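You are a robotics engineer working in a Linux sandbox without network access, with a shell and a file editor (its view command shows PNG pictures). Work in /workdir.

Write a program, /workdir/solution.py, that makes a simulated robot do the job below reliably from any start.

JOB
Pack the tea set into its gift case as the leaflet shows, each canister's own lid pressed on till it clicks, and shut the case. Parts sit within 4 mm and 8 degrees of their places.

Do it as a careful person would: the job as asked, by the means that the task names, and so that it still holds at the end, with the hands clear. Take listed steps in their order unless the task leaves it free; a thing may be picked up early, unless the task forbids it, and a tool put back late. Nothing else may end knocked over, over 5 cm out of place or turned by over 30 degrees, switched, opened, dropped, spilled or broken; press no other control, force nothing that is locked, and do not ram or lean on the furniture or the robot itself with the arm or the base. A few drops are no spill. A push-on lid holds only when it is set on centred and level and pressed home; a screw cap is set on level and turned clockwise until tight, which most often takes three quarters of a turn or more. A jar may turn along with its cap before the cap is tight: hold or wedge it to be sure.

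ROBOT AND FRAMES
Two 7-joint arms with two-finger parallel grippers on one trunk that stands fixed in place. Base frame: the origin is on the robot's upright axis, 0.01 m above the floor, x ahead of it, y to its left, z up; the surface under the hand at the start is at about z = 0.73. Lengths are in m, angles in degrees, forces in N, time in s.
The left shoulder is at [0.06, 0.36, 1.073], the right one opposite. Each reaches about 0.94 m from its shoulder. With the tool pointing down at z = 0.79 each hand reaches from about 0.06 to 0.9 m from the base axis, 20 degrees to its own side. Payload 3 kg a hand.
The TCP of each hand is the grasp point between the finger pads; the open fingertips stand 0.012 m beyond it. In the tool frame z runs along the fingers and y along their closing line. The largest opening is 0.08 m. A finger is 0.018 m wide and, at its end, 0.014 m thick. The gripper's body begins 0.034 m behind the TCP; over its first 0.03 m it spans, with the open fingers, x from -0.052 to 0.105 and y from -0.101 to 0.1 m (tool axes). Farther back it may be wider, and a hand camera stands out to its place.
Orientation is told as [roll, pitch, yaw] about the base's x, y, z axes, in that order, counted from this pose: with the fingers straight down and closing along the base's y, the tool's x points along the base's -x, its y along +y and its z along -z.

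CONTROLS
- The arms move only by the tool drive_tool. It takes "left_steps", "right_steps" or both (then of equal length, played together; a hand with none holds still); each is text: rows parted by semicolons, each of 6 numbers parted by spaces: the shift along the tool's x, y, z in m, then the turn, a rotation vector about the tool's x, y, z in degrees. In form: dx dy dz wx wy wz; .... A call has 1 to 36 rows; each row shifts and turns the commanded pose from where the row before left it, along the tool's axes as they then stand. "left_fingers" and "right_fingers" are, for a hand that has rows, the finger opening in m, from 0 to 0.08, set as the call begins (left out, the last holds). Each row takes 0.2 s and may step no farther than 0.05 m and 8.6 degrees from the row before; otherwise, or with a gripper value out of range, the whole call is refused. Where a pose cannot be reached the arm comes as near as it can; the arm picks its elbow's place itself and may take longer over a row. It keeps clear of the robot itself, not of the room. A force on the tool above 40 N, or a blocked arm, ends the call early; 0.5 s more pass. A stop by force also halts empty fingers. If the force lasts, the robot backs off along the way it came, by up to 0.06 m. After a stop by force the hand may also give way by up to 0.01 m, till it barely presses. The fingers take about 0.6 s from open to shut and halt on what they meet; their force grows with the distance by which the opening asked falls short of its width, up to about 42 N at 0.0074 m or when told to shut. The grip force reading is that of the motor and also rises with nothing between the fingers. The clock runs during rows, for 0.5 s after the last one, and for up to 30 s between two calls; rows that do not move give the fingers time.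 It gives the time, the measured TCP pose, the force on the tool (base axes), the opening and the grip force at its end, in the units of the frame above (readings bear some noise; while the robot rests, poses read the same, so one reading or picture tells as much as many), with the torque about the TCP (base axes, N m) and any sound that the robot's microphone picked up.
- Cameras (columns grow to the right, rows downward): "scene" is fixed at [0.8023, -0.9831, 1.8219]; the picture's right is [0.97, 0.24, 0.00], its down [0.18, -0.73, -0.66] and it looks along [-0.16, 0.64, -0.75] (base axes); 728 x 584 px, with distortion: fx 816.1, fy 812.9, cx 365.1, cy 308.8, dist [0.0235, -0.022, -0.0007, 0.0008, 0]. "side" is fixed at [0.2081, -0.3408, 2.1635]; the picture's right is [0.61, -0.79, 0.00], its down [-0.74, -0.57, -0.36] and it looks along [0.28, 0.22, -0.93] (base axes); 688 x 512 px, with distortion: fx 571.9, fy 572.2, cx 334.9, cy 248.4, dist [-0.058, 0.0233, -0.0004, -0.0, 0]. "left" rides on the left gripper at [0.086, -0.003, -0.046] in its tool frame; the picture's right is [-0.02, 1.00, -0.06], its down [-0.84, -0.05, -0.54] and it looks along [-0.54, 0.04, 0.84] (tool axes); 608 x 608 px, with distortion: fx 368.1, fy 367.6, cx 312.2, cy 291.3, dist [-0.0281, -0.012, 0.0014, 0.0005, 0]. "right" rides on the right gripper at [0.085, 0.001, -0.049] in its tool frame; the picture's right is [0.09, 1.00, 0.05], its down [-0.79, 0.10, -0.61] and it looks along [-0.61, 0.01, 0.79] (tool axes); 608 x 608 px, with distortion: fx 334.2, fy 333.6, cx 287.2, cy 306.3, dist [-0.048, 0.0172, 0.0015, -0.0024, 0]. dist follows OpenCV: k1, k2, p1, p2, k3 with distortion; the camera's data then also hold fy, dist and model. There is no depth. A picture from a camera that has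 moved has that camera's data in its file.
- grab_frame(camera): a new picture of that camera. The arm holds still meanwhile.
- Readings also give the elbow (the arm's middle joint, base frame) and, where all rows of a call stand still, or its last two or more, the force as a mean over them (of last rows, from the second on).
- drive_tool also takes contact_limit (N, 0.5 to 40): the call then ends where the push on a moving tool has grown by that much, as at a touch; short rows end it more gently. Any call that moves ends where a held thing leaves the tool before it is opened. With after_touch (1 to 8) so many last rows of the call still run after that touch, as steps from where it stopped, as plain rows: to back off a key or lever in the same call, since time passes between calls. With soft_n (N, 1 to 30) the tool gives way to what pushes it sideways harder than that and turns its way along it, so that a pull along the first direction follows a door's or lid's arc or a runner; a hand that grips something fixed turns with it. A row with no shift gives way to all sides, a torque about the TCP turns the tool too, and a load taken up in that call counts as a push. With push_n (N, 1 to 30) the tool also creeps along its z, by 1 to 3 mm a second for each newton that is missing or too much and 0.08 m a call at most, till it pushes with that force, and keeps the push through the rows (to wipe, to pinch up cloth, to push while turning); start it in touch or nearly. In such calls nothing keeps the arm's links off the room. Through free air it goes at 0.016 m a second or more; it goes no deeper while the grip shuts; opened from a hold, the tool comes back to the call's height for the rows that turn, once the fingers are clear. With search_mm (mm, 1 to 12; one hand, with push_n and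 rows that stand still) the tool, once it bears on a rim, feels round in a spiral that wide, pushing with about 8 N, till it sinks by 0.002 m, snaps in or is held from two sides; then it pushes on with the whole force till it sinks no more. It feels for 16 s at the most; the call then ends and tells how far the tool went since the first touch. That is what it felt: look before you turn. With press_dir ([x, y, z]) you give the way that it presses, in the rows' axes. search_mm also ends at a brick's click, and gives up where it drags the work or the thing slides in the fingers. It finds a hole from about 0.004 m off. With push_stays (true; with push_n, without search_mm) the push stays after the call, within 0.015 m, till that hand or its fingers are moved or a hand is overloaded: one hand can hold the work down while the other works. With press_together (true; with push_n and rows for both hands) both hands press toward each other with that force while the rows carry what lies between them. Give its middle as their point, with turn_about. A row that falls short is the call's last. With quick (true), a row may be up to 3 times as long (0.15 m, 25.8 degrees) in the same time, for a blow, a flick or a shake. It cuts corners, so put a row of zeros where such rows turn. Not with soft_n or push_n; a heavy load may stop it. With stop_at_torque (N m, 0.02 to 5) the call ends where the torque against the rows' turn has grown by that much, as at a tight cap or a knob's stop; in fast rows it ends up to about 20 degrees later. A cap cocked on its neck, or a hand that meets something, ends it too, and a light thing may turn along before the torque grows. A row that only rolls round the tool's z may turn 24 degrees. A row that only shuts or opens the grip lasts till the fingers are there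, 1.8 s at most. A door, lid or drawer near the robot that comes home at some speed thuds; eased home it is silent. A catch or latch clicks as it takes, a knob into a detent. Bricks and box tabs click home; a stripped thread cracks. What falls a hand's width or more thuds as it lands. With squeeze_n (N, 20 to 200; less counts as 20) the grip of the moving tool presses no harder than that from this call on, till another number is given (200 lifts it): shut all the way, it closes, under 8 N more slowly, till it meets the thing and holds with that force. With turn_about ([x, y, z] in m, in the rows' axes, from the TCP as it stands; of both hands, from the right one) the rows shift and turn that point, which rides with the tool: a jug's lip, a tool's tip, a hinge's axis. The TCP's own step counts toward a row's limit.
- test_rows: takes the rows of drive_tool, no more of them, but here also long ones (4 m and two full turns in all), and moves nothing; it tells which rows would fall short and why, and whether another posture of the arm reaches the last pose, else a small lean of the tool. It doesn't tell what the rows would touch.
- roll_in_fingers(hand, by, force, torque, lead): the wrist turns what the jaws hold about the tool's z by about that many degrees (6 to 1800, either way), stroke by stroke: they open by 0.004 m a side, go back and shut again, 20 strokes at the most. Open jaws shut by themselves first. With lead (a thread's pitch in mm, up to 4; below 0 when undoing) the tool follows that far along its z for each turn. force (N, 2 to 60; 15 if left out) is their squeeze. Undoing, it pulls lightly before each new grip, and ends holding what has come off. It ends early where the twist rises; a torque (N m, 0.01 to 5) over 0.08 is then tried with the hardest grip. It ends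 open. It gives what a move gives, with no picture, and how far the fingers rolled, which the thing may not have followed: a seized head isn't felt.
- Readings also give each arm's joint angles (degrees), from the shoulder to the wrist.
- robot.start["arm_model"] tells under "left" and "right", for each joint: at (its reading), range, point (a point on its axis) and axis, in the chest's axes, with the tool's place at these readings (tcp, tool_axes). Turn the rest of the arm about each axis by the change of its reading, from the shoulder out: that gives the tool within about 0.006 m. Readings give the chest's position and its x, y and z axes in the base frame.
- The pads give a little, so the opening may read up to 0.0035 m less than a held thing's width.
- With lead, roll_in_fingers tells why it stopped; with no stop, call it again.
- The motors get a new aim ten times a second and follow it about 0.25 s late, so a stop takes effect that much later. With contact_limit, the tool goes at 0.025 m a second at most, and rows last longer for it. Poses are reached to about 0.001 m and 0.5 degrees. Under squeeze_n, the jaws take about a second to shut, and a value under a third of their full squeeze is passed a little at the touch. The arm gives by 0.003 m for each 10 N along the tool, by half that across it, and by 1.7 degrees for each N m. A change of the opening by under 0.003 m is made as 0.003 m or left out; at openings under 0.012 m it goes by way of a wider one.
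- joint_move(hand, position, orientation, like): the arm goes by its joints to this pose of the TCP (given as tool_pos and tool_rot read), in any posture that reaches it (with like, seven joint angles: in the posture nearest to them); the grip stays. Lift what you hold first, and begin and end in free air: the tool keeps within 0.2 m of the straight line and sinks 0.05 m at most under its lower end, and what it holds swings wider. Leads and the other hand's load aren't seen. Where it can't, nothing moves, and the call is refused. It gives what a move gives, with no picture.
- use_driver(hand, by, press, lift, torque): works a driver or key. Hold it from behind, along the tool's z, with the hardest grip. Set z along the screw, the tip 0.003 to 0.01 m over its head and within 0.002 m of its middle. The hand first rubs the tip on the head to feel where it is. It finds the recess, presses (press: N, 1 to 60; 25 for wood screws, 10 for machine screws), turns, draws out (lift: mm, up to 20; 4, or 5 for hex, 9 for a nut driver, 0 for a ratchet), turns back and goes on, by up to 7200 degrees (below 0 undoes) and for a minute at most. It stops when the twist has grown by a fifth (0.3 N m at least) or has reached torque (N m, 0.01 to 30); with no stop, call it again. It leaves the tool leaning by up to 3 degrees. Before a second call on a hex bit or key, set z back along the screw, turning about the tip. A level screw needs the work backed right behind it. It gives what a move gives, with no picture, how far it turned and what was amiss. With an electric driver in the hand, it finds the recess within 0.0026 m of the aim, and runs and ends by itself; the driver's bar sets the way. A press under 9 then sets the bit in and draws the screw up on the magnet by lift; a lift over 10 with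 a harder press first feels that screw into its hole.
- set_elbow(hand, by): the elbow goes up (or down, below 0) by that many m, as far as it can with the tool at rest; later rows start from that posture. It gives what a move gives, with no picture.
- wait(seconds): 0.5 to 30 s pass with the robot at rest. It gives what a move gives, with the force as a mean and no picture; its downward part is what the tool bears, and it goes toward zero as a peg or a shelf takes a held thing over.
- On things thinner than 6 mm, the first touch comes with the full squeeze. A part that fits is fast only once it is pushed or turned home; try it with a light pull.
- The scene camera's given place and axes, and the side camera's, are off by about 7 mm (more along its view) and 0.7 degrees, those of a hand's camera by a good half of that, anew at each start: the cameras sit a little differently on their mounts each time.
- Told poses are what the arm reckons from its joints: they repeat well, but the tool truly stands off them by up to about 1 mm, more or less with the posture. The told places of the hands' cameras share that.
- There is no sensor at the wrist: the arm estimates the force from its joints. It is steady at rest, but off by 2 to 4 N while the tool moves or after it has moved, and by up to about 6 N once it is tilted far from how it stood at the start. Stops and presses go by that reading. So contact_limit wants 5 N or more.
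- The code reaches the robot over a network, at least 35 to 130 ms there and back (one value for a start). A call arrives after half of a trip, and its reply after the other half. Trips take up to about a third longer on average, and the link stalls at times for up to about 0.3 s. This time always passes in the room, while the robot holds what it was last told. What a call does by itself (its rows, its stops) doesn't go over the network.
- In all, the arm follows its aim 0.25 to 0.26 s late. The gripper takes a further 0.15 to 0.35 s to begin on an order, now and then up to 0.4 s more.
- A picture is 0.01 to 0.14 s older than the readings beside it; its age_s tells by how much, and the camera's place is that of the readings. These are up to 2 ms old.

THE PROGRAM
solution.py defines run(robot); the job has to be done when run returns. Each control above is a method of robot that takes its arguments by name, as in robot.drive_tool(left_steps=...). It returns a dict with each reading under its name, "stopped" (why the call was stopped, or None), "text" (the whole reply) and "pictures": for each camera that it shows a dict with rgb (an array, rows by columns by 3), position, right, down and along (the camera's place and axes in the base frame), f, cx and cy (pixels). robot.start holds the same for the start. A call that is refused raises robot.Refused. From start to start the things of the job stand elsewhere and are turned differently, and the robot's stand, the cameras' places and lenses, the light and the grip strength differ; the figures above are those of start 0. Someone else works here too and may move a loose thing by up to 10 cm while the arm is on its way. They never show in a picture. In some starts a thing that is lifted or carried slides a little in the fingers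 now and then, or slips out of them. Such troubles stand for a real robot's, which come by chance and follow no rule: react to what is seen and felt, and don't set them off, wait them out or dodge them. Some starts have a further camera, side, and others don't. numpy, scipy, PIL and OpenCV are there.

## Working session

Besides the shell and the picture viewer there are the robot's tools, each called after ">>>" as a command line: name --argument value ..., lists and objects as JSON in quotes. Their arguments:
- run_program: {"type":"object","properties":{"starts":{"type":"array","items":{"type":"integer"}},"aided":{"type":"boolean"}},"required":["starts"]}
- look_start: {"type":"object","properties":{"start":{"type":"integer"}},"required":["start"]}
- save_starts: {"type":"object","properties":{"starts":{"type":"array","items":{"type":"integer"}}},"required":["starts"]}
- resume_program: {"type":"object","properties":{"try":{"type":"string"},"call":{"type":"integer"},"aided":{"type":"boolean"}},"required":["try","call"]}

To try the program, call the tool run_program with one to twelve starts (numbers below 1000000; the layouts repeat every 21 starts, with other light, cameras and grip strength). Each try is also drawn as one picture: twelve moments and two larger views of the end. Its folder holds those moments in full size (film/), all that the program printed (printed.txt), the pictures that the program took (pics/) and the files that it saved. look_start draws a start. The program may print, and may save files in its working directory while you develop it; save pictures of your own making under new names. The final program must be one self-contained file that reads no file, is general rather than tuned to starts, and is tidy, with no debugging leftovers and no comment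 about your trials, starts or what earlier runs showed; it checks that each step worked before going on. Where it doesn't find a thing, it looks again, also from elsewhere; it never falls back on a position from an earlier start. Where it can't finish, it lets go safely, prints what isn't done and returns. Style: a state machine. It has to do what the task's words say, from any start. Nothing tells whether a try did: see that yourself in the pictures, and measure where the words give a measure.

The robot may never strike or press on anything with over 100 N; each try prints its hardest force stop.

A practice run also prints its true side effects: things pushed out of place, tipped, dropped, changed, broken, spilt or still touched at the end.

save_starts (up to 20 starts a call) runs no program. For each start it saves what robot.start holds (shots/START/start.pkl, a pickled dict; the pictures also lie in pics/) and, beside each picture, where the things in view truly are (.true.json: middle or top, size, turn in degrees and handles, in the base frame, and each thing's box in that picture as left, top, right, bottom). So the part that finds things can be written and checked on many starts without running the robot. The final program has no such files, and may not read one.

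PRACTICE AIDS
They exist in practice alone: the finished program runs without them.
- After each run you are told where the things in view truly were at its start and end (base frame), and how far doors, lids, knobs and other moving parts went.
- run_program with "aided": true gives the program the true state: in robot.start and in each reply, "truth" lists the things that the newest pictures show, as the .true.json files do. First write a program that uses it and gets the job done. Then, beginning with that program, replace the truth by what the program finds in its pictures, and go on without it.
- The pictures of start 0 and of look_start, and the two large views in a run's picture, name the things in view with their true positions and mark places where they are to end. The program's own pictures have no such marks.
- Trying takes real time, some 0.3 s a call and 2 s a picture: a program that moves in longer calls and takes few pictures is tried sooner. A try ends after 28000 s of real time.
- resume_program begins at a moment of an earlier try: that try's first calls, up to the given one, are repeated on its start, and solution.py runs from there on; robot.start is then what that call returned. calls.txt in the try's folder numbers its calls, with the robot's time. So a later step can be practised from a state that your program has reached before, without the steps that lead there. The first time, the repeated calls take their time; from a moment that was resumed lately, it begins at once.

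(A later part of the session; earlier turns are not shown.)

```bash
cd /workdir && cat src/30_parts.py src/40_search.py
```

```text
# ---------------------------------------------------------------- the parts
# A part's frame lies in the middle of its foot, with z up and the teapot's spout along x.

class Shape:
    """A turned body.

    profile: rows of radius, height and how clearly an edge shows there, from the foot up.
    tubes: bent rods on the body, as rows of x, z and radius.
    top: the height and radii of the circles by which it is looked for.
    discs: the room that it takes, as rows of radius, lower and upper height.
    """

    def __init__(self, profile, top, discs=None, tubes=()):
        self.profile = np.array(profile, float)
        self.top = top
        self.radius, self.height = self.profile[:, :2].max(axis=0)
        self.discs = discs or [(self.radius, 0, self.height)]
        self.side = self.profile[:self.profile[:, 1].argmax() + 1]
        rods = [np.linspace(a, b, 5)[1:4] for tube in tubes for a, b in zip(tube, tube[1:])]
        self.rods = np.insert(np.reshape(rods, (-1, 3)), 1, 0, axis=1)
        self.span = max([self.radius, *(np.abs(self.rods[:, 0]) + self.rods[:, 3])])
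        self.rod_ways = unit(np.repeat(self.rods[2::3, :3] - self.rods[::3, :3], 3, axis=0))

    def radius_at(self, height):
        return np.interp(height, self.side[:, 1], self.side[:, 0], left=-1, right=-1)

    def blocks(self, eye, points, margin):
        """Whether the body, grown by the margin, stands between the eye and each point."""
        rays = unit(eye - points)
        nearest = ((UP * self.height / 2 - points) * rays).sum(axis=1)
        span = np.hypot(self.radius, self.height / 2)
        steps = np.maximum(nearest[:, None] + np.linspace(-span, span, 28), 1.5)
        way = points[:, None] + rays[:, None] * steps[..., None]
        level = np.clip(way[..., 2], 0, self.height)
        inside = (length(way[..., :2]) < self.radius_at(level) + margin) & (
            np.abs(way[..., 2] - self.height / 2) < self.height / 2 + margin)
        return inside.any(axis=1)

    def outline(self, eye):
        """The edges that show from the eye: points, directions and weights."""
        radius, height, crease = self.profile.T
        ring = circle(48)
        rise, spread = np.diff(height), np.diff(radius)
        offset = spread * (eye[2] - height[:-1]) + rise * radius[:-1]
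        facing = rise[:, None] * (ring @ eye) > offset[:, None]
        points, ways, weights = [], [], []
        for k in range(1, len(radius) - 1):
            limb = facing[k - 1] != facing[k]
            weight = np.maximum(limb * (1.0 if height[k] > 4 else 0.3), crease[k] * (facing[k - 1] & facing[k]))
            points.append(ring * radius[k] + UP * height[k])
            ways.append(np.cross(UP, ring))
            weights.append(weight)
        for k in np.flatnonzero((np.abs(offset) < rise * length(eye[:2])) & (rise > 1.5)):
            count = int(np.ceil(np.hypot(rise[k], spread[k]) * length(unit(eye)[:2]) / 3))
            t = (np.arange(count)[:, None] + 0.5) / count
            for side in (1, -1):
                angle = np.arctan2(eye[1], eye[0]) + side * np.arccos(offset[k] / (rise[k] * length(eye[:2])))
                out = np.array([np.cos(angle), np.sin(angle), 0])
                run = out * spread[k] + UP * rise[k]
                points.append(out * radius[k] + UP * height[k] + t * run)
                ways.append(np.tile(unit(run), (count, 1)))
                weights.append(np.ones(count))
        for side in (1, -1):
            centres = self.rods[:, :3]
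            points.append(centres + side * self.rods[:, 3:] * unit(np.cross(self.rod_ways, eye - centres)))
            ways.append(self.rod_ways)
            weights.append(0.7 * (length(np.cross(self.rod_ways, unit(eye - centres))) > 0.5))
        points, ways, weights = np.vstack(points), np.vstack(ways), np.concatenate(weights)
        keep = weights > 0
        keep[keep] = ~self.blocks(eye, points[keep], -0.4)
        return points[keep], ways[keep], weights[keep]


SHAPES = {
    "teapot": Shape([(0, 0, 0), (24, 0, 0), (29, 5, 0), (32, 11, 0), (33.3, 18, 0), (33.2, 26, 0), (30.5, 32, 0),
                     (27, 38, 0), (22, 43, 0), (22, 47, 0.6), (19.2, 47, 1), (0, 47, 0)], (47, (19.2, 22)),
                    discs=[(33.3, 0, 31), (28, 31, 39), (23, 39, 47)],
                    tubes=[[(-33, 33.5, 3.4), (-44, 36, 3.4), (-52.5, 32.7, 3.4), (-55.2, 24, 3.4),
                            (-52.7, 15.7, 3.4), (-46, 12.5, 3.4), (-35, 12.5, 3.4)],
                           [(36, 22, 6.5), (43.3, 25.5, 6), (47.9, 34.5, 4.8), (52.5, 43.5, 3.6)]]),
    "clay lid": Shape([(0, 0, 0), (17.5, 0, 0), (17.5, 6, 0), (23, 6, 0), (23, 9.5, 1), (6, 12, 0), (6.7, 22.5, 0),
                       (4.8, 24.6, 0), (0, 24.6, 0)], (9.5, (23,)), discs=[(23, 0, 11), (7, 11, 24.6)]),
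    "beaker": Shape([(0, 0, 0), (25.5, 0, 0), (26.3, 43, 0), (26.6, 54, 1), (23.5, 54, 1), (0, 54, 0)],
                    (54, (23.5, 26.6))),
    "strainer": Shape([(0, 0, 0), (17, 0, 0), (22.5, 18, 0), (27.8, 18, 0), (28, 27, 1), (20.2, 27, 1), (0, 27, 0)],
                      (27, (20.2, 28))),
    "cup": Shape([(0, 0, 0), (16.8, 0, 0), (20.4, 6, 0), (23.5, 38, 0), (23.9, 40, 1), (0, 40, 0)], (40, (23.7,))),
    "canister": Shape([(0, 0, 0), (21.6, 0, 0), (21.8, 47.5, 0.4), (18.6, 47.5, 0), (18.4, 56.5, 0),
                       (17.4, 58, 0.5), (0, 58, 0)], (57.5, (17.9,))),
    "lid": Shape([(0, 0, 0), (21.7, 0, 0), (21.8, 14.5, 0), (21.3, 15.5, 0.6), (0, 16, 0)], (15.5, (21.5,))),
}


class Part:
    def __init__(self, kind, frame, mm):
        self.kind, self.shape, self.frame, self.mm = kind, SHAPES[kind], frame, mm
        self.colour = None
        self.packed = False

    def __str__(self):
        return f"{self.colour} {self.kind}" if self.colour else self.kind

    @property
    def foot(self):
        return self.frame[:3, 3]

    @property
    def tilt(self):
        return np.degrees(np.arccos(np.clip(self.frame[2, 2], -1, 1)))

    def at(self, points):
        return to_world(self.frame, np.asarray(points, float) * self.mm)

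    def local(self, points):
        return to_local(self.frame, points) / self.mm

    def moved(self, frame):
        other = Part(self.kind, frame, self.mm)
        other.colour = self.colour
        return other

    def distance(self, points):
        """Roughly the signed distance from the points to the part."""
        local = self.local(points)
        flat = np.stack([length(local[..., :2]), local[..., 2]], axis=-1)
        distances = [box_distance(flat, (-radius, low), (radius, high)) for radius, low, high in self.shape.discs]
        distances += [length(local - rod[:3]) - rod[3] - 2 for rod in self.shape.rods[1::3]]
        return np.min(distances, axis=0) * self.mm

    def solids(self, margin):
        """Corners of convex solids that cover the part."""
        for radius, low, high in self.shape.discs:
            yield self.at(np.vstack([circle(12) * (radius + margin) + UP * z for z in (low - margin, high + margin)]))
        for side in (1, -1):
            rods = self.shape.rods[side * self.shape.rods[:, 0] > 0, :3]
            if len(rods):
                yield self.at(corners(rods.min(axis=0) - 6 - margin, rods.max(axis=0) + 6 + margin))

    def colour_spots(self, eye):
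        """Points at which the eye sees the part's own colour."""
        ring = circle(24)
        if self.kind == "canister":
            near_side = ring[ring @ unit(self.local(eye) * (1, 1, 0)) > 0.5] * self.shape.radius
            points = np.vstack([near_side + UP * z for z in (20, 32, 42)])
            return self.at(points[:len(points) * (length(unit(self.local(eye))[:2]) > 0.3)])
        return self.at(np.vstack([ring * radius for radius in (5, 11)]) + UP * self.shape.height)

    def hides(self, eye, points):
        eye, points = self.local(eye), self.local(points)
        rays = unit(eye - points)
        near = length(np.cross(UP * self.shape.height / 2 - points, rays)) < 65
        hidden = np.zeros(len(points), bool)
        if near.any():
            hidden[near] = self.shape.blocks(eye, points[near], 1.0)
            to_rods = self.shape.rods[:, :3] - points[near, None]
            hidden[near] |= ((length(np.cross(to_rods, rays[near, None])) < self.shape.rods[:, 3] + 2)
                             & ((to_rods * rays[near, None]).sum(axis=2) > 0)).any(axis=1)
        return hidden

    def edges(self, view, hidden):
        """The part's outline as far as the view shows it, and the share of the whole that this is."""
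        points, ways, weights = self.shape.outline(self.local(view.eye))
        points, ways = self.at(points), ways @ self.frame[:3, :3].T
        seen = view.shows(view.project(points))
        if seen.any():
            seen[seen] = ~hidden(view.eye, points[seen])
        return points[seen], ways[seen], weights[seen], weights[seen].sum() / weights.sum()


def outline_scores(part, views, hidden, shifts=np.zeros((1, 3)), blur=0.0):
    """How well the part's outline, moved by each shift, lies on edges of the views (at most 1)."""
    total, count = np.zeros(len(shifts)), 8.0
    for view in views:
        points, ways, weights, share = part.edges(view, hidden)
        if share > 0.15:
            nx, ny = view.normals(points, ways)[1].T
            field = sample(view.edge_field(blur), view.project(points + shifts[:, None]))
            total += (field[..., 0] * (nx * nx - ny * ny) + field[..., 1] * 2 * nx * ny) @ weights
            count += weights.sum()
    return total / count


def slide_to_outline(part, views, hidden, axes, reach, step):
    """Move the part along two axes to where its outline matches best."""
    steps = np.arange(-reach, reach + step / 2, step)
    shifts = np.array([a * axes[0] + b * axes[1] for a in steps for b in steps])
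    pixels = max(step * view.focal[0] / length(view.eye - part.foot) for view in views)
    part.frame = shifted(part.frame, shifts[outline_scores(part, views, hidden, shifts, round(pixels / 2)).argmax()])


def fit_outline(part, views, hidden, freedom, axes=np.eye(3), reaches=(4, 2.5, 1.5)):
    """Fit the part's pose to the edges of the views; returns the share of its outline that agrees.

    freedom: the expected errors along (m) and about (degrees) the axes; 0 holds one fixed.
    """
    start, middle = part.frame, part.at(UP * part.shape.height * 0.7)
    spread = np.concatenate([freedom[:3], np.radians(freedom[3:])])

    def frame_of(x):
        motion = pose(middle + axes @ (x * spread)[:3], spin(axes @ (x * spread)[3:]))
        return motion @ shifted(start, -middle)

    def misses(x):
        frame = frame_of(x)
        return np.concatenate([((view.project(to_world(frame, local)) - pixels) * normals).sum(axis=1)
                               for view, local, pixels, normals in matches])

    x = np.zeros(6)
    for reach in reaches:
        matches, trust, expected = [], [], 8.0
        for view in views:
            points, ways, weights, share = part.edges(view, hidden)
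            if share > 0.15:
                pixels, normals = view.normals(points, ways)
                offsets, slope = slopes(view.lifted, pixels, normals, reach)
                offset, strength = peaks(offsets, length(slope))
                matches.append((view, to_local(part.frame, points), pixels + normals * offset[:, None], normals))
                trust.append(weights * strength ** 2 / (strength ** 2 + view.faint ** 2))
                expected += weights.sum()
        if not matches:
            return 0.0
        trust = np.concatenate(trust)
        x = least_squares(lambda x: np.concatenate([np.sqrt(trust) * softened(misses(x), 0.4 * reach) / 1.5, x]),
                          x, method="lm", max_nfev=60).x
        part.frame = frame_of(x)
    return trust @ (np.abs(misses(x)) < 1.2) / expected


def nothing_hides(_, points):
    return np.zeros(len(points), bool)
# ---------------------------------------------------------------- finding things

# Typical tints (see tint) of the parts, and of the floors of their wells.
PART_TINTS = {
    "cup": {"green": (-0.02, -0.54), "white": (0.27, -0.4)},
    "canister": {"blue": (-0.19, 0.24), "black": (0.0, 0.0), "red": (0.75, -0.2)},
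    "lid": {"blue": (-0.26, 0.1), "black": (0.27, -0.32), "red": (1.35, -0.3)},
}
FLOOR_TINTS = {
    "cup": {"green": (0.07, -0.49), "white": (0.31, -0.35)},
    "canister": {"blue": (0.0, 0.08), "black": (0.3, -0.3), "red": (1.2, -0.37)},
}
# Radius and height of a ring on which the colour of the clay shows.
CLAY_RINGS = {"teapot": (27, 38), "clay lid": (16, 11)}


class Sight:
    """A level piece of plane as one view shows it: an image with rows along x and columns along y."""

    def __init__(self, view, grid, case):
        coarse = cv2.resize(grid, None, fx=0.25, fy=0.25, interpolation=cv2.INTER_LINEAR)
        rays = view.eye - coarse
        sharpness = np.minimum(1, 0.2 * rays[..., 2] ** 2 / length(rays) ** 4) ** 0.5
        layers = np.dstack([view.project(coarse), sharpness * ~case.hides(view.eye, coarse)]).astype(np.float32)
        layers = cv2.resize(np.pad(layers, ((0, 1), (0, 1), (0, 0)), "edge"), None, fx=4, fy=4)
        layers = layers[:grid.shape[0], :grid.shape[1]]
        self.pixels = np.ascontiguousarray(layers[..., :2])
        self.weight = layers[..., 2] * view.shows(self.pixels)


def chroma(rgb):
    """Red and blue against green, as logarithms."""
    return np.log((rgb[..., ::2] + 6) / (rgb[..., 1:2] + 6))


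def learn_table_colour(case, views):
    """Note for each camera what the table round the case looks like."""
    around = (case.at(circle(60)[:, None] * np.array([[200], [230], [260]]) + UP * CASE_BOX[0, 2])).reshape(-1, 3)
    for mount in dict.fromkeys(view.mount for view in views):
        colours = []
        for view in views:
            pixels = view.project(around)
            if view.mount is mount:
                colours.append(sample(view.rgb, pixels[view.shows(pixels) & ~case.hides(view.eye, around)]))
        colours = chroma(np.vstack(colours))
        blueness = colours[:, 1] - colours[:, 0]
        mount.table_colour = np.median(colours[blueness >= np.percentile(blueness, 40)], axis=0)


def tint(spots, views, hidden):
    """The colour, against that of the table, at the points that spots(eye) gives; None if unseen."""
    colours = []
    for view in views:
        points = spots(view.eye)
        pixels = view.project(points)
        seen = view.shows(pixels) & ~hidden(view.eye, points)
        colours.append(chroma(sample(view.rgb, pixels[seen])) - view.mount.table_colour)
    colours = np.vstack(colours)
    return np.median(colours, axis=0) if len(colours) else None


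def name_colours(tints, names, typical):
    """Share the colour names out among the tints, each name once."""
    cost = [[0.5 if found is None else length(found - typical[name]) ** 2 for name in names] for found in tints]
    return [names[k] for k in linear_sum_assignment(np.reshape(cost, (len(tints), len(names))))[1]]


def find_circles(views, case, area, height, radii, count):
    """The places in a level plane where the views best agree on circles of these radii."""
    step = 0.002
    grid = flat_grid(*area, step, height)
    edges, weights = np.zeros(grid.shape[:2] + (2,), np.float32), np.zeros(grid.shape[:2], np.float32)
    for view in views:
        sight = Sight(view, grid, case)
        edges += edge_field(sample(view.lifted, sight.pixels), view.faint) * sight.weight[..., None]
        weights += sight.weight
    x, y, _ = np.moveaxis(flat_grid((-18, -18), (19, 19), 1.0, 0.0) * step, -1, 0)
    ring = sum(np.exp(-((np.hypot(x, y) - radius) / step) ** 2) for radius in radii)
    ring, angle = ring / ring.sum(), 2 * np.arctan2(x, y)
    score = (cv2.filter2D(edges[..., 0], -1, ring * np.cos(angle))
             + cv2.filter2D(edges[..., 1], -1, ring * np.sin(angle))) / (cv2.filter2D(weights, -1, ring) + 0.5)
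    best = (score == ndimage.maximum_filter(score, 15)) & (score > 0.08)
    return grid[best][np.argsort(-score[best])[:count]]


def best_views(part, views, hidden, count=6):
    """The views that show the part largest and most completely."""
    points = part.at(circle(8) * part.shape.radius + UP * part.shape.top[0])
    worth = [(view.shows(view.project(points)) & ~hidden(view.eye, points)).mean() ** 2
             / length(view.eye - part.foot) for view in views]
    return [views[k] for k in np.argsort(worth)[::-1][:count] if worth[k] > 0.5]


def turn_teapot(part, views, hidden):
    """Turn the teapot about its axis till its spout and handle lie where the views show them."""
    frames = [part.frame @ pose(axes=turn("z", angle)) for angle in range(0, 360, 2)]
    rods = np.array([part.moved(frame).at(part.shape.rods[:, :3]) for frame in frames])
    clay = sum(np.clip((chroma(sample(view.rgb, view.project(rods))) - view.mount.table_colour) @ (1, -1), 0.2, 0.7)
               .mean(axis=1) for view in views)
    likely = np.flatnonzero(clay == ndimage.maximum_filter1d(clay, 15, mode="wrap"))
    trials = [part.moved(frames[k - back]) for k in likely[np.argsort(-clay[likely])[:3]] for back in (0, 90)]
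    for trial in trials:
        fit_outline(trial, views, hidden, [0.001, 0.001, 0, 0, 0, 5], reaches=(2.5, 1.5))
    part.frame = max(trials, key=lambda trial: outline_scores(trial, views, hidden)[0]).frame


def standing_candidates(kind, count, views, case, area):
    """Possible parts of this kind that stand on the table, each with its score."""
    height, radii = SHAPES[kind].top
    for top in find_circles(views, case, area, case.table + height * case.mm, np.array(radii) * case.mm, count):
        part = Part(kind, pose([*top[:2], case.table]), case.mm)
        showing = best_views(part, views, case.hides)
        if not showing or case.base_distance(part.foot) < 0.015:
            continue
        if kind in CLAY_RINGS:
            radius, z = CLAY_RINGS[kind]
            colour = tint(lambda eye: part.at(circle(24) * radius + UP * z), showing, case.hides)
            if colour is None or colour[0] < 0.3:
                continue
        fit_outline(part, showing, case.hides, [0.002, 0.002, 0.0005, 0, 0, 0], reaches=(2.5, 1.5))
        if kind == "teapot":
            turn_teapot(part, showing, case.hides)
        yield outline_scores(part, showing, case.hides)[0], part


def find_standing(kinds, views, case, known=(), area=WORK_AREA):
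    """Parts of the listed kinds that stand on the table, apart from those known."""
    wanted = list(kinds)
    candidates = [candidate for kind in dict.fromkeys(wanted)
                  for candidate in standing_candidates(kind, wanted.count(kind) + len(known) + 8, views, case, area)]
    found = []
    for score, part in sorted(candidates, key=lambda candidate: -candidate[0]):
        apart = all(length((part.foot - other.foot)[:2]) > 0.8 * (part.shape.radius + other.shape.radius) * case.mm
                    for other in [*known, *found])
        if score > 0.36 and apart and part.kind in wanted:
            wanted.remove(part.kind)
            found.append(part)
            part.score = score
    return found


class Room:
    """The table top, and whatever stands on it or beside it that is not part of the set."""

    LOW, HIGH, STEP = np.array([0.1, -0.9]), np.array([1.3, 1.1]), 0.005
    LEVELS = np.arange(0, 0.37, 0.02)

    def __init__(self, views, case, parts):
        self.table = case.table
        grid = flat_grid(self.LOW, self.HIGH, self.STEP, self.table)
        labels = [table_labels(view, case, parts) for view in views]
        votes = np.array([self._votes(view, label, grid) for view, label in zip(views, labels)])
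        self._fit_edges(grid, votes.sum(axis=0) > 0)
        self.bare = (votes > 0).any(axis=0)
        solid = ndimage.binary_opening((votes < 0).any(axis=0) & ~self.bare & (self.inset(grid) > 0.01), iterations=2)
        large = ndimage.binary_propagation(ndimage.binary_erosion(solid, iterations=10), mask=solid)
        ceiling = np.where(large, self.LEVELS[-2], 0.06)
        inner = self.inset(grid) > 0.03
        unseen = ((votes != 0).sum(axis=0) < 2) & inner & ~large & (case.base_distance(grid) > 0.02)
        self.strays = patch_middles(grid, solid & ~large & inner)
        self.doubts = self.strays + patch_middles(grid, ndimage.binary_erosion(unseen, iterations=5))
        layers = []
        for level in self.LEVELS:
            solid = solid & (level < ceiling)
            for view, label in zip(views, labels):
                solid[solid] = self._votes(view, label, grid[solid] + UP * level) <= 0
            layers.append(solid)
        filled = np.dstack(layers[:1] + layers[:-1])
        self.heights = filled.sum(axis=2) * 0.02
        self.field = (ndimage.distance_transform_edt(~filled, (self.STEP, self.STEP, self.LEVELS[1]))
                      - self.STEP / 2).astype(np.float32)

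    @staticmethod
    def _votes(view, labels, points):
        pixels = view.project(points)
        at = np.clip(np.round(pixels), 0, view.size - 1).astype(int)
        return labels[at[..., 1], at[..., 0]] * view.shows(pixels)

    def _fit_edges(self, grid, bare):
        patches, _ = ndimage.label(ndimage.binary_opening(bare, iterations=2))
        large = np.bincount(patches.ravel()) > 0.01 / self.STEP ** 2
        top = grid[large[patches] & (patches > 0)]
        yaw = (cv2.minAreaRect(top[:, :2].astype(np.float32))[2] + 45) % 90 - 45
        along = top @ turn("z", yaw)
        self.frame = pose(turn("z", yaw) @ (along.min(axis=0) + along.max(axis=0)) / 2, turn("z", yaw))
        self.half = np.ptp(along, axis=0)[:2] / 2

    def inset(self, points):
        """How far the points lie within the table's edges."""
        return (self.half - np.abs(to_local(self.frame, points)[..., :2])).min(axis=-1)

    def distance(self, points):
        """Distance to the things on the table and to the walls along its far and left edges."""
        index = (points - (*self.LOW, self.table)) / (self.STEP, self.STEP, self.LEVELS[1])
        things = ndimage.map_coordinates(self.field, index.reshape(-1, 3).T, order=1, mode="nearest")
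        above = np.maximum(0, points[..., 2] - self.table - self.LEVELS[-1])
        walls = (self.half - to_local(self.frame, points)[..., :2]).min(axis=-1)
        return np.minimum(np.hypot(things.reshape(above.shape), above), walls)


def patch_middles(grid, mask):
    """The middles of the mask's patches, the largest first."""
    patches, count = ndimage.label(mask)
    cells = [grid[patches == k + 1] for k in range(count)]
    return [patch.mean(axis=0) for patch in sorted(cells, key=len, reverse=True)]


def table_labels(view, case, parts):
    """For each pixel: 1 on bare table, 0 on the case and the known parts, -1 on anything else."""
    red, blue = np.moveaxis(chroma(cv2.GaussianBlur(view.rgb, (0, 0), 1.5)) - view.mount.table_colour, -1, 0)
    limit = max(0.18, 0.42 * np.ptp(view.mount.table_colour))
    labels = np.where((np.abs(red - blue) < limit) & (np.abs(red + blue) < 0.25), 1, -1).astype(np.int8)
    solids = [case.at(corners(*CASE_BOX + [[-4], [4]])),
              to_world(case.lid_frame(), corners(*LID_BOX + [[-6], [6]]) * case.mm),
              to_world(case.lid_frame(), corners(*LID_TAB + [[-6], [6]]) * case.mm)]
    for solid in solids + [solid for part in parts for solid in part.solids(4)]:
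        view.blank(labels, solid)
    return labels
```

```bash
cd /workdir && cat src/50_arm.py src/60_hand.py src/65_scene.py
```

```text
# ---------------------------------------------------------------- the arms

class Arm:
    """Kinematics of one arm, for many joint vectors at once (radians)."""

    def __init__(self, model, chest):
        self.reference = np.radians(model["at"])
        self.low, self.high = np.radians(model["range"]).T
        self.points = to_world(chest, model["point"])
        self.axes = unit(np.array(model["axis"]) @ chest[:3, :3].T)
        self.tool = chest @ pose(model["tcp"], Rotation.from_matrix(np.array(model["tool_axes"]).T).as_matrix())
        self.shoulder = self.points[0]
        self.cross = np.array([np.cross(np.eye(3), axis) for axis in self.axes])
        self.balls = self._link_balls()

    def _link_balls(self):
        """Spheres (link, centre, radius) that cover the arm from the upper arm to the wrist."""
        shoulder, upper, elbow, wrist = self.points[[1, 2, 3, 4]]
        inward = [axis * -np.sign(axis[1] * shoulder[1]) for axis in self.axes]
        fore = self.axes[4] * np.sign(self.axes[4] @ (wrist - elbow))
        back = -self.tool[:3, 2]
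        balls = [(1, shoulder + t * (upper - shoulder), 0.065) for t in (0.3, 0.55, 0.8)]
        balls += [(2, elbow + t * inward[3], 0.06) for t in (-0.055, 0.0, 0.055)]
        balls += [(4, wrist - a * fore + b * inward[5], r) for a, b, r in (
            (0.32, 0, 0.06), (0.27, 0, 0.06), (0.22, 0.005, 0.06), (0.18, 0.045, 0.048), (0.14, 0.075, 0.036),
            (0.105, 0.085, 0.034), (0.07, 0.09, 0.036), (0.035, 0.085, 0.044), (0, 0.08, 0.052), (0, 0.04, 0.052))]
        balls += [(5, wrist + t * inward[5], 0.05) for t in (-0.012, 0.015)]
        balls += [(5, self.tool[:3, 3] + h * back, 0.047) for h in (0.135, 0.165, 0.195, 0.225, 0.255)]
        return balls

    def forward(self, joints):
        """Tool poses, and the motion of every link from the reference posture."""
        links, frame = [], np.eye(4)
        for k, angle in enumerate((joints - self.reference).T):
            sin, cos = np.sin(angle)[:, None, None], np.cos(angle)[:, None, None]
            step = np.tile(np.eye(4), (len(joints), 1, 1))
            step[:, :3, :3] += sin * self.cross[k] + (1 - cos) * (self.cross[k] @ self.cross[k])
            step[:, :3, 3] = self.points[k] - step[:, :3, :3] @ self.points[k]
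            frame = frame @ step
            links.append(frame)
        return frame @ self.tool, links

    def solve(self, targets, joints, rounds=12):
        """Joint angles for the target poses by least motion from those given, and which were reached."""
        joints = np.array(np.broadcast_to(joints, (len(targets), 7)))
        for remaining in range(rounds, -1, -1):
            tools, links = self.forward(joints)
            error = np.hstack([targets[:, :3, 3] - tools[:, :3, 3],
                               0.3 * rotvec(targets[:, :3, :3] @ tools[:, :3, :3].transpose(0, 2, 1))])
            if remaining == 0 or np.abs(error).max() < 2e-4:
                break
            columns = []
            for k, link in enumerate(links):
                axis = link[:, :3, :3] @ self.axes[k]
                lever = tools[:, :3, 3] - link[:, :3, :3] @ self.points[k] - link[:, :3, 3]
                columns.append(np.hstack([np.cross(axis, lever), 0.3 * axis]))
            jacobian = np.stack(columns, axis=2)
            square = jacobian @ jacobian.transpose(0, 2, 1) + 2e-4 * np.eye(6)
            step = (jacobian.transpose(0, 2, 1) @ np.linalg.solve(square, error[..., None]))[..., 0]
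            joints += step / np.maximum(1, np.abs(step).max(axis=1, keepdims=True) / 0.5)
        return joints, (length(error) < 1.5 * MM) & (self.slack(joints) > 0)

    def slack(self, joints):
        """Degrees left to the nearest joint limit or to a stretched elbow."""
        to_limit = np.degrees(np.minimum(joints - self.low, self.high - joints).min(axis=1)) - 3
        return np.minimum(to_limit, np.degrees(joints[:, 3]) - 34)

    def natural(self, targets):
        """Like solve, from a posture with the elbow up and the arm turned toward each target."""
        offset = targets[:, :3, 3] - 0.2 * targets[:, :3, 2] - self.shoulder
        bearing = np.arctan2(offset[:, 1], offset[:, 0])
        yaw = np.arctan2(-targets[:, 0, 1], targets[:, 1, 1])
        stretch = np.clip((length(offset[:, :2]) - 0.42) / 0.2, -1, 1.7)[:, None]
        joints = np.radians([0, -5, 0, 140, 0, 45, 0] + stretch * [0, 30, 0, -40, 0, 8, 0])
        joints[:, 0] = bearing * self.axes[0, 2]
        middle = (self.low[6] + self.high[6]) / 2
        joints[:, 6] = middle + np.radians(wrap(np.degrees((yaw - bearing) * self.axes[6, 2] - middle)))
        joints = self.solve(targets, joints)[0]
        joints[:, 6] = middle + np.radians(wrap(np.degrees(joints[:, 6] - middle)))
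        return self.solve(targets, joints, 0)

    def spheres(self, links):
        centres = [links[link][:, :3, :3] @ centre + links[link][:, :3, 3] for link, centre, _ in self.balls]
        return np.stack(centres, axis=1), np.array([radius for _, _, radius in self.balls])


def gripper_spheres(opening, mount):
    """Spheres (centres in the tool frame, radii) of the gripper's body, and of its fingers."""
    body = [(0, y, z, r) for z, r in ((-53, 20), (-80, 24)) for y in np.linspace(r - 103, 103 - r, 11)]
    body += [(0, y, -118, 31) for y in (-70, -35, 0, 35, 70)]
    body += [(x, y, -43, 9) for x in (-10, 10) for y in (-94, -78, -62, -46, 46, 62, 78, 94)]
    body += [(-41, y, z, 14) for y in (-8, 8) for z in (-55, -73)]
    lens = (mount.told[:3, 3] - 0.016 * mount.told[:3, 2]) / MM
    body += [(*lens, 22)] + [(*(lens + t * ((30, 0, -93) - lens)), 9) for t in (0.4, 0.6, 0.8)]
    fingers = [(x, side * (opening / 2 / MM + y), z, 7.5) for side in (1, -1) for x in (-3.5, 3.5)
               for y, z in ((8, 5.5), (8, -3), (13, -13), (19, -23), (19, -31)) if opening is not None]
    return [(table[:, :3], table[:, 3]) for table in (np.array(body) * MM, np.reshape(fingers, (-1, 4)) * MM)]
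class Trouble(Exception):
    """A step did not go as it should."""


class Link:
    """The robot, and its latest readings."""

    def __init__(self, robot):
        self.robot = robot
        self.readings = robot.start
        self.sounds = ""

    def call(self, control, **arguments):
        self.readings = getattr(self.robot, control)(**arguments)
        self.sounds += str(self.readings.get("heard") or "")
        return self.readings["stopped"]


class Hand:
    """One arm with its gripper and camera."""

    def __init__(self, link, name):
        self.link, self.name = link, name
        start = link.readings
        chest = pose(start["chest position"], np.array(start["chest axes"]).T)
        self.arm = Arm(start["arm_model"][name], chest)
        self.side = np.sign(self.arm.shoulder[1])
        self.rest_pose = tool_pose((0.33, self.arm.shoulder[1], 1.2))
        self.rest_joints = self.arm.natural(self.rest_pose[None])[0][0]
        centres, radii = self.arm.spheres(self.arm.forward(self.rest_joints[None])[1])
        self.rest_spheres = (np.vstack([centres[0], self.arm.shoulder, to_world(self.rest_pose, -0.07 * UP)]),
                             np.concatenate([radii, [0.12, 0.12]]) + 0.02)
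        self.mount = Mount(self._picture(), self.tool)
        self.load = None  # what the fingers hold, as a part in the tool's frame

    def _reading(self, key):
        return np.array(self.link.readings[f"{self.name}_{key}"], float)

    def _picture(self):
        return self.link.robot.grab_frame(camera=self.name)["pictures"][self.name]

    @property
    def tool(self):
        roll, pitch, yaw = self._reading("tool_rot")
        return tool_pose(self._reading("tool_pos"), yaw, pitch, roll)

    @property
    def joints(self):
        return np.radians(self._reading("joint angles"))

    @property
    def opening(self):
        return float(self._reading("opening"))

    @property
    def force(self):
        return self._reading("ft_force")

    def look(self):
        return View(self._picture(), self.mount, self.opening)

    def follow(self, waypoints, step=0.025, fingers=None, rest=0, **options):
        """Drive through the poses and rest for so many rows; returns why it was stopped, or None."""
        poses = [self.tool]
        for waypoint in waypoints:
            poses += between(poses[-1], waypoint, step, min(8.0, 400 * step))
        poses += poses[-1:] * rest
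        if fingers is not None:
            options[f"{self.name}_fingers"] = float(np.clip(fingers, 0, 0.08))
        moves = [np.linalg.inv(a) @ b for a, b in zip(poses, poses[1:])]
        rows = [" ".join(f"{v:.6f}" for v in (*move[:3, 3], *np.degrees(rotvec(move[:3, :3])))) for move in moves]
        for first in range(0, len(rows), 36):
            options[f"{self.name}_steps"] = "; ".join(rows[first:first + 36])
            stopped = self.link.call("drive_tool", **options)
            if stopped:
                return stopped
        return None

    def swing(self, target, joints):
        """Go to a pose by the joints, in the posture given; returns why it was stopped, or None."""
        roll_pitch_yaw = Rotation.from_matrix(target[:3, :3] @ TOOL_DOWN).as_euler("xyz", degrees=True)
        try:
            return self.link.call("joint_move", hand=self.name, position=target[:3, 3].tolist(),
                                  orientation=roll_pitch_yaw.tolist(), like=np.degrees(joints).tolist())
        except self.link.robot.Refused:
            way = self.arm.forward(np.linspace(self.joints, joints, 12)[1:-1])[0]
            stopped = self.follow([*way, target], step=0.04)
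            return stopped or ("out of reach" if gap(self.tool, target)[0] > 0.005 else None)
# ---------------------------------------------------------------- free space

JOINT_LEVERS = np.array([0.7, 0.7, 0.45, 0.5, 0.2, 0.22, 0.11])


class Scene:
    """All that is known of the work place."""

    def __init__(self, hands, case, room, parts=()):
        self.hands, self.case, self.room, self.parts = hands, case, room, list(parts)

    def but(self, **changes):
        other = copy.copy(self)
        vars(other).update(changes)
        return other

    def without(self, *parts):
        return self.but(parts=[part for part in self.parts if part not in parts])

    def with_case_at(self, frame):
        """The scene as it would be with the case, and all in it, moved."""
        motion = frame @ np.linalg.inv(self.case.frame)
        return self.but(case=self.case.moved(frame),
                        parts=[part.moved(motion @ part.frame) if part.packed else part for part in self.parts])

    def move_case(self, frame):
        motion = frame @ np.linalg.inv(self.case.frame)
        self.case = self.case.moved(frame)
        for part in self.parts:
            if part.packed:
                part.frame = motion @ part.frame

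    def hides(self, eye, points):
        hidden = self.case.hides(eye, points)
        for part in self.parts:
            hidden |= part.hides(eye, points)
        return hidden

    def ground(self, points):
        """The height of the table or the insert under each point."""
        local = to_local(self.case.frame, points)[..., :2]
        return np.where((np.abs(local) < CASE_BOX[1, :2] * self.case.mm).all(axis=-1),
                        self.case.state[2], self.case.table)

    def distance(self, points):
        nearest = np.minimum(self.case.distance(points), self.room.distance(points))
        for part in self.parts:
            near = length(points - part.foot) < 0.16
            if near.any():
                nearest[near] = np.minimum(nearest[near], part.distance(points[near]))
        return nearest

    def clearance(self, hand, joints, opening, target=None, load=None):
        """The narrowest gap round the arm in each posture.

        The fingers may touch the target and the ground by it; with no opening given, they are left out.
        """
        tools, links = hand.arm.forward(joints)
        (body, body_radii), (fingers, finger_radii) = gripper_spheres(opening, hand.mount)
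        arm, arm_radii = hand.arm.spheres(links)
        held = np.vstack(list(load.solids(0))) if load else np.zeros((0, 3))
        centres = np.hstack([arm, carried(tools, np.vstack([body, held, fingers]))])
        radii = np.concatenate([arm_radii + 0.01, body_radii + 0.001, np.full(len(held), 0.004), finger_radii])
        nearest = self.distance(centres)
        strict = np.s_[:, :-len(fingers)] if target else np.s_[:]
        nearest[strict] = np.minimum(nearest[strict], centres[strict][..., 2] - self.ground(centres[strict]))
        if target:
            nearest[strict] = np.minimum(nearest[strict], target.distance(centres[strict]) + 0.002)
        balls, ball_radii = next(other.rest_spheres for other in self.hands if other is not hand)
        across = np.abs(centres[..., 1] + hand.arm.shoulder[1]) < 0.3
        nearest[across] = np.minimum(nearest[across], (cdist(centres[across], balls) - ball_radii).min(axis=1))
        return (nearest - radii).min(axis=1)


def find_route(scene, hand, goal):
    """Postures through which the arm gets to the goal posture by straight joint moves; None if there are none."""
    arm, start = hand.arm, hand.joints

    def span(a, b):
        return length((a - b) * JOINT_LEVERS)

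    def gaps(joints):
        return scene.clearance(hand, joints.reshape(-1, 7), hand.opening, load=hand.load).reshape(joints.shape[:-1])

    def free(a, b, margin, count=None):
        count = count or int(span(a, b).max() / 0.012) + 3
        way = np.linspace(a, b, count + 1)
        needed = np.minimum(margin, np.minimum(start_gap + 0.2 * span(way, start), goal_gap + 0.2 * span(way, goal)))
        tcp = arm.forward(way.reshape(-1, 7))[0][:, :3, 3].reshape(count + 1, -1, 3)
        direct = (length(tcp - np.linspace(tcp[0], tcp[-1], count + 1)) < 0.18) & (
            tcp[..., 2] > tcp[[0, -1], :, 2].min(axis=0) - 0.04)
        return ((gaps(way) > needed - 0.003) & direct).all(axis=0)

    def stations(joints, margin):
        tool = arm.forward(joints[None])[0][0]
        inward = unit((arm.shoulder - tool[:3, 3]) * (1, 1, 0))
        asides = [np.zeros(3), 0.2 * inward, *(0.08 * circle(6) @ turn("z", -heading(inward)))]
        poses = [shifted(tool, aside + UP * rise) for rise in (0, 0.05, 0.11, 0.19, 0.28, 0.36) for aside in asides
                 if tool[2, 3] + rise < scene.case.table + 0.55 or rise == 0]
        postures, reached = arm.solve(np.array(poses[1:]), joints)
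        postures = postures[reached]
        if len(postures):
            postures = postures[free(np.broadcast_to(joints, postures.shape), postures, margin)]
        return np.vstack([joints, postures])

    start_gap, goal_gap = gaps(np.array([start, goal]))
    for margin in (0.025, 0.008):
        if free(start[None], goal[None], margin)[0]:
            return [goal]
        pairs = np.array(list(itertools.product(stations(start, margin), stations(goal, margin))))
        legs = np.array([span(start, pairs[:, 0]), span(pairs[:, 0], pairs[:, 1]), span(pairs[:, 1], goal)])
        pairs = pairs[np.argsort((legs + 0.08 * (legs > 0)).sum(axis=0))]
        for first in range(0, len(pairs), 40):
            batch = pairs[first:first + 40]
            for a, b in batch[free(batch[:, 0], batch[:, 1], margin, 7)]:
                if free(a[None], b[None], margin)[0]:
                    return [via for via in (a, b) if span(via, start) > 0 and span(via, goal) > 0] + [goal]
    return None


def viewpoint(scene, hand, target, distances, yaw, pitch=0):
    """A free tool pose and posture with a clear sight of the target, as near to the yaw and pitch as can be."""
    choices = sorted(itertools.product(range(len(distances)), range(-180, 180, 15), (-15, 0, 15, 30, 45)),
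                     key=lambda choice: 40 * choice[0] + abs(choice[1]) + 1.5 * abs(choice[2] - pitch))
    poses = np.array([hand.mount.aimed(target, distances[k], yaw + off, lean) for k, off, lean in choices])
    postures, reached = hand.arm.natural(poses)
    poses, postures = poses[reached], postures[reached]
    around = target + 0.03 * circle(6)
    if len(poses):
        clear = scene.clearance(hand, postures, 0.08) > 0.025
        for tool, joints in zip(poses[clear], postures[clear]):
            if not scene.case.behind_lid(to_world(tool, hand.mount.told[:3, 3]), around).any():
                return tool, joints
    return None
```

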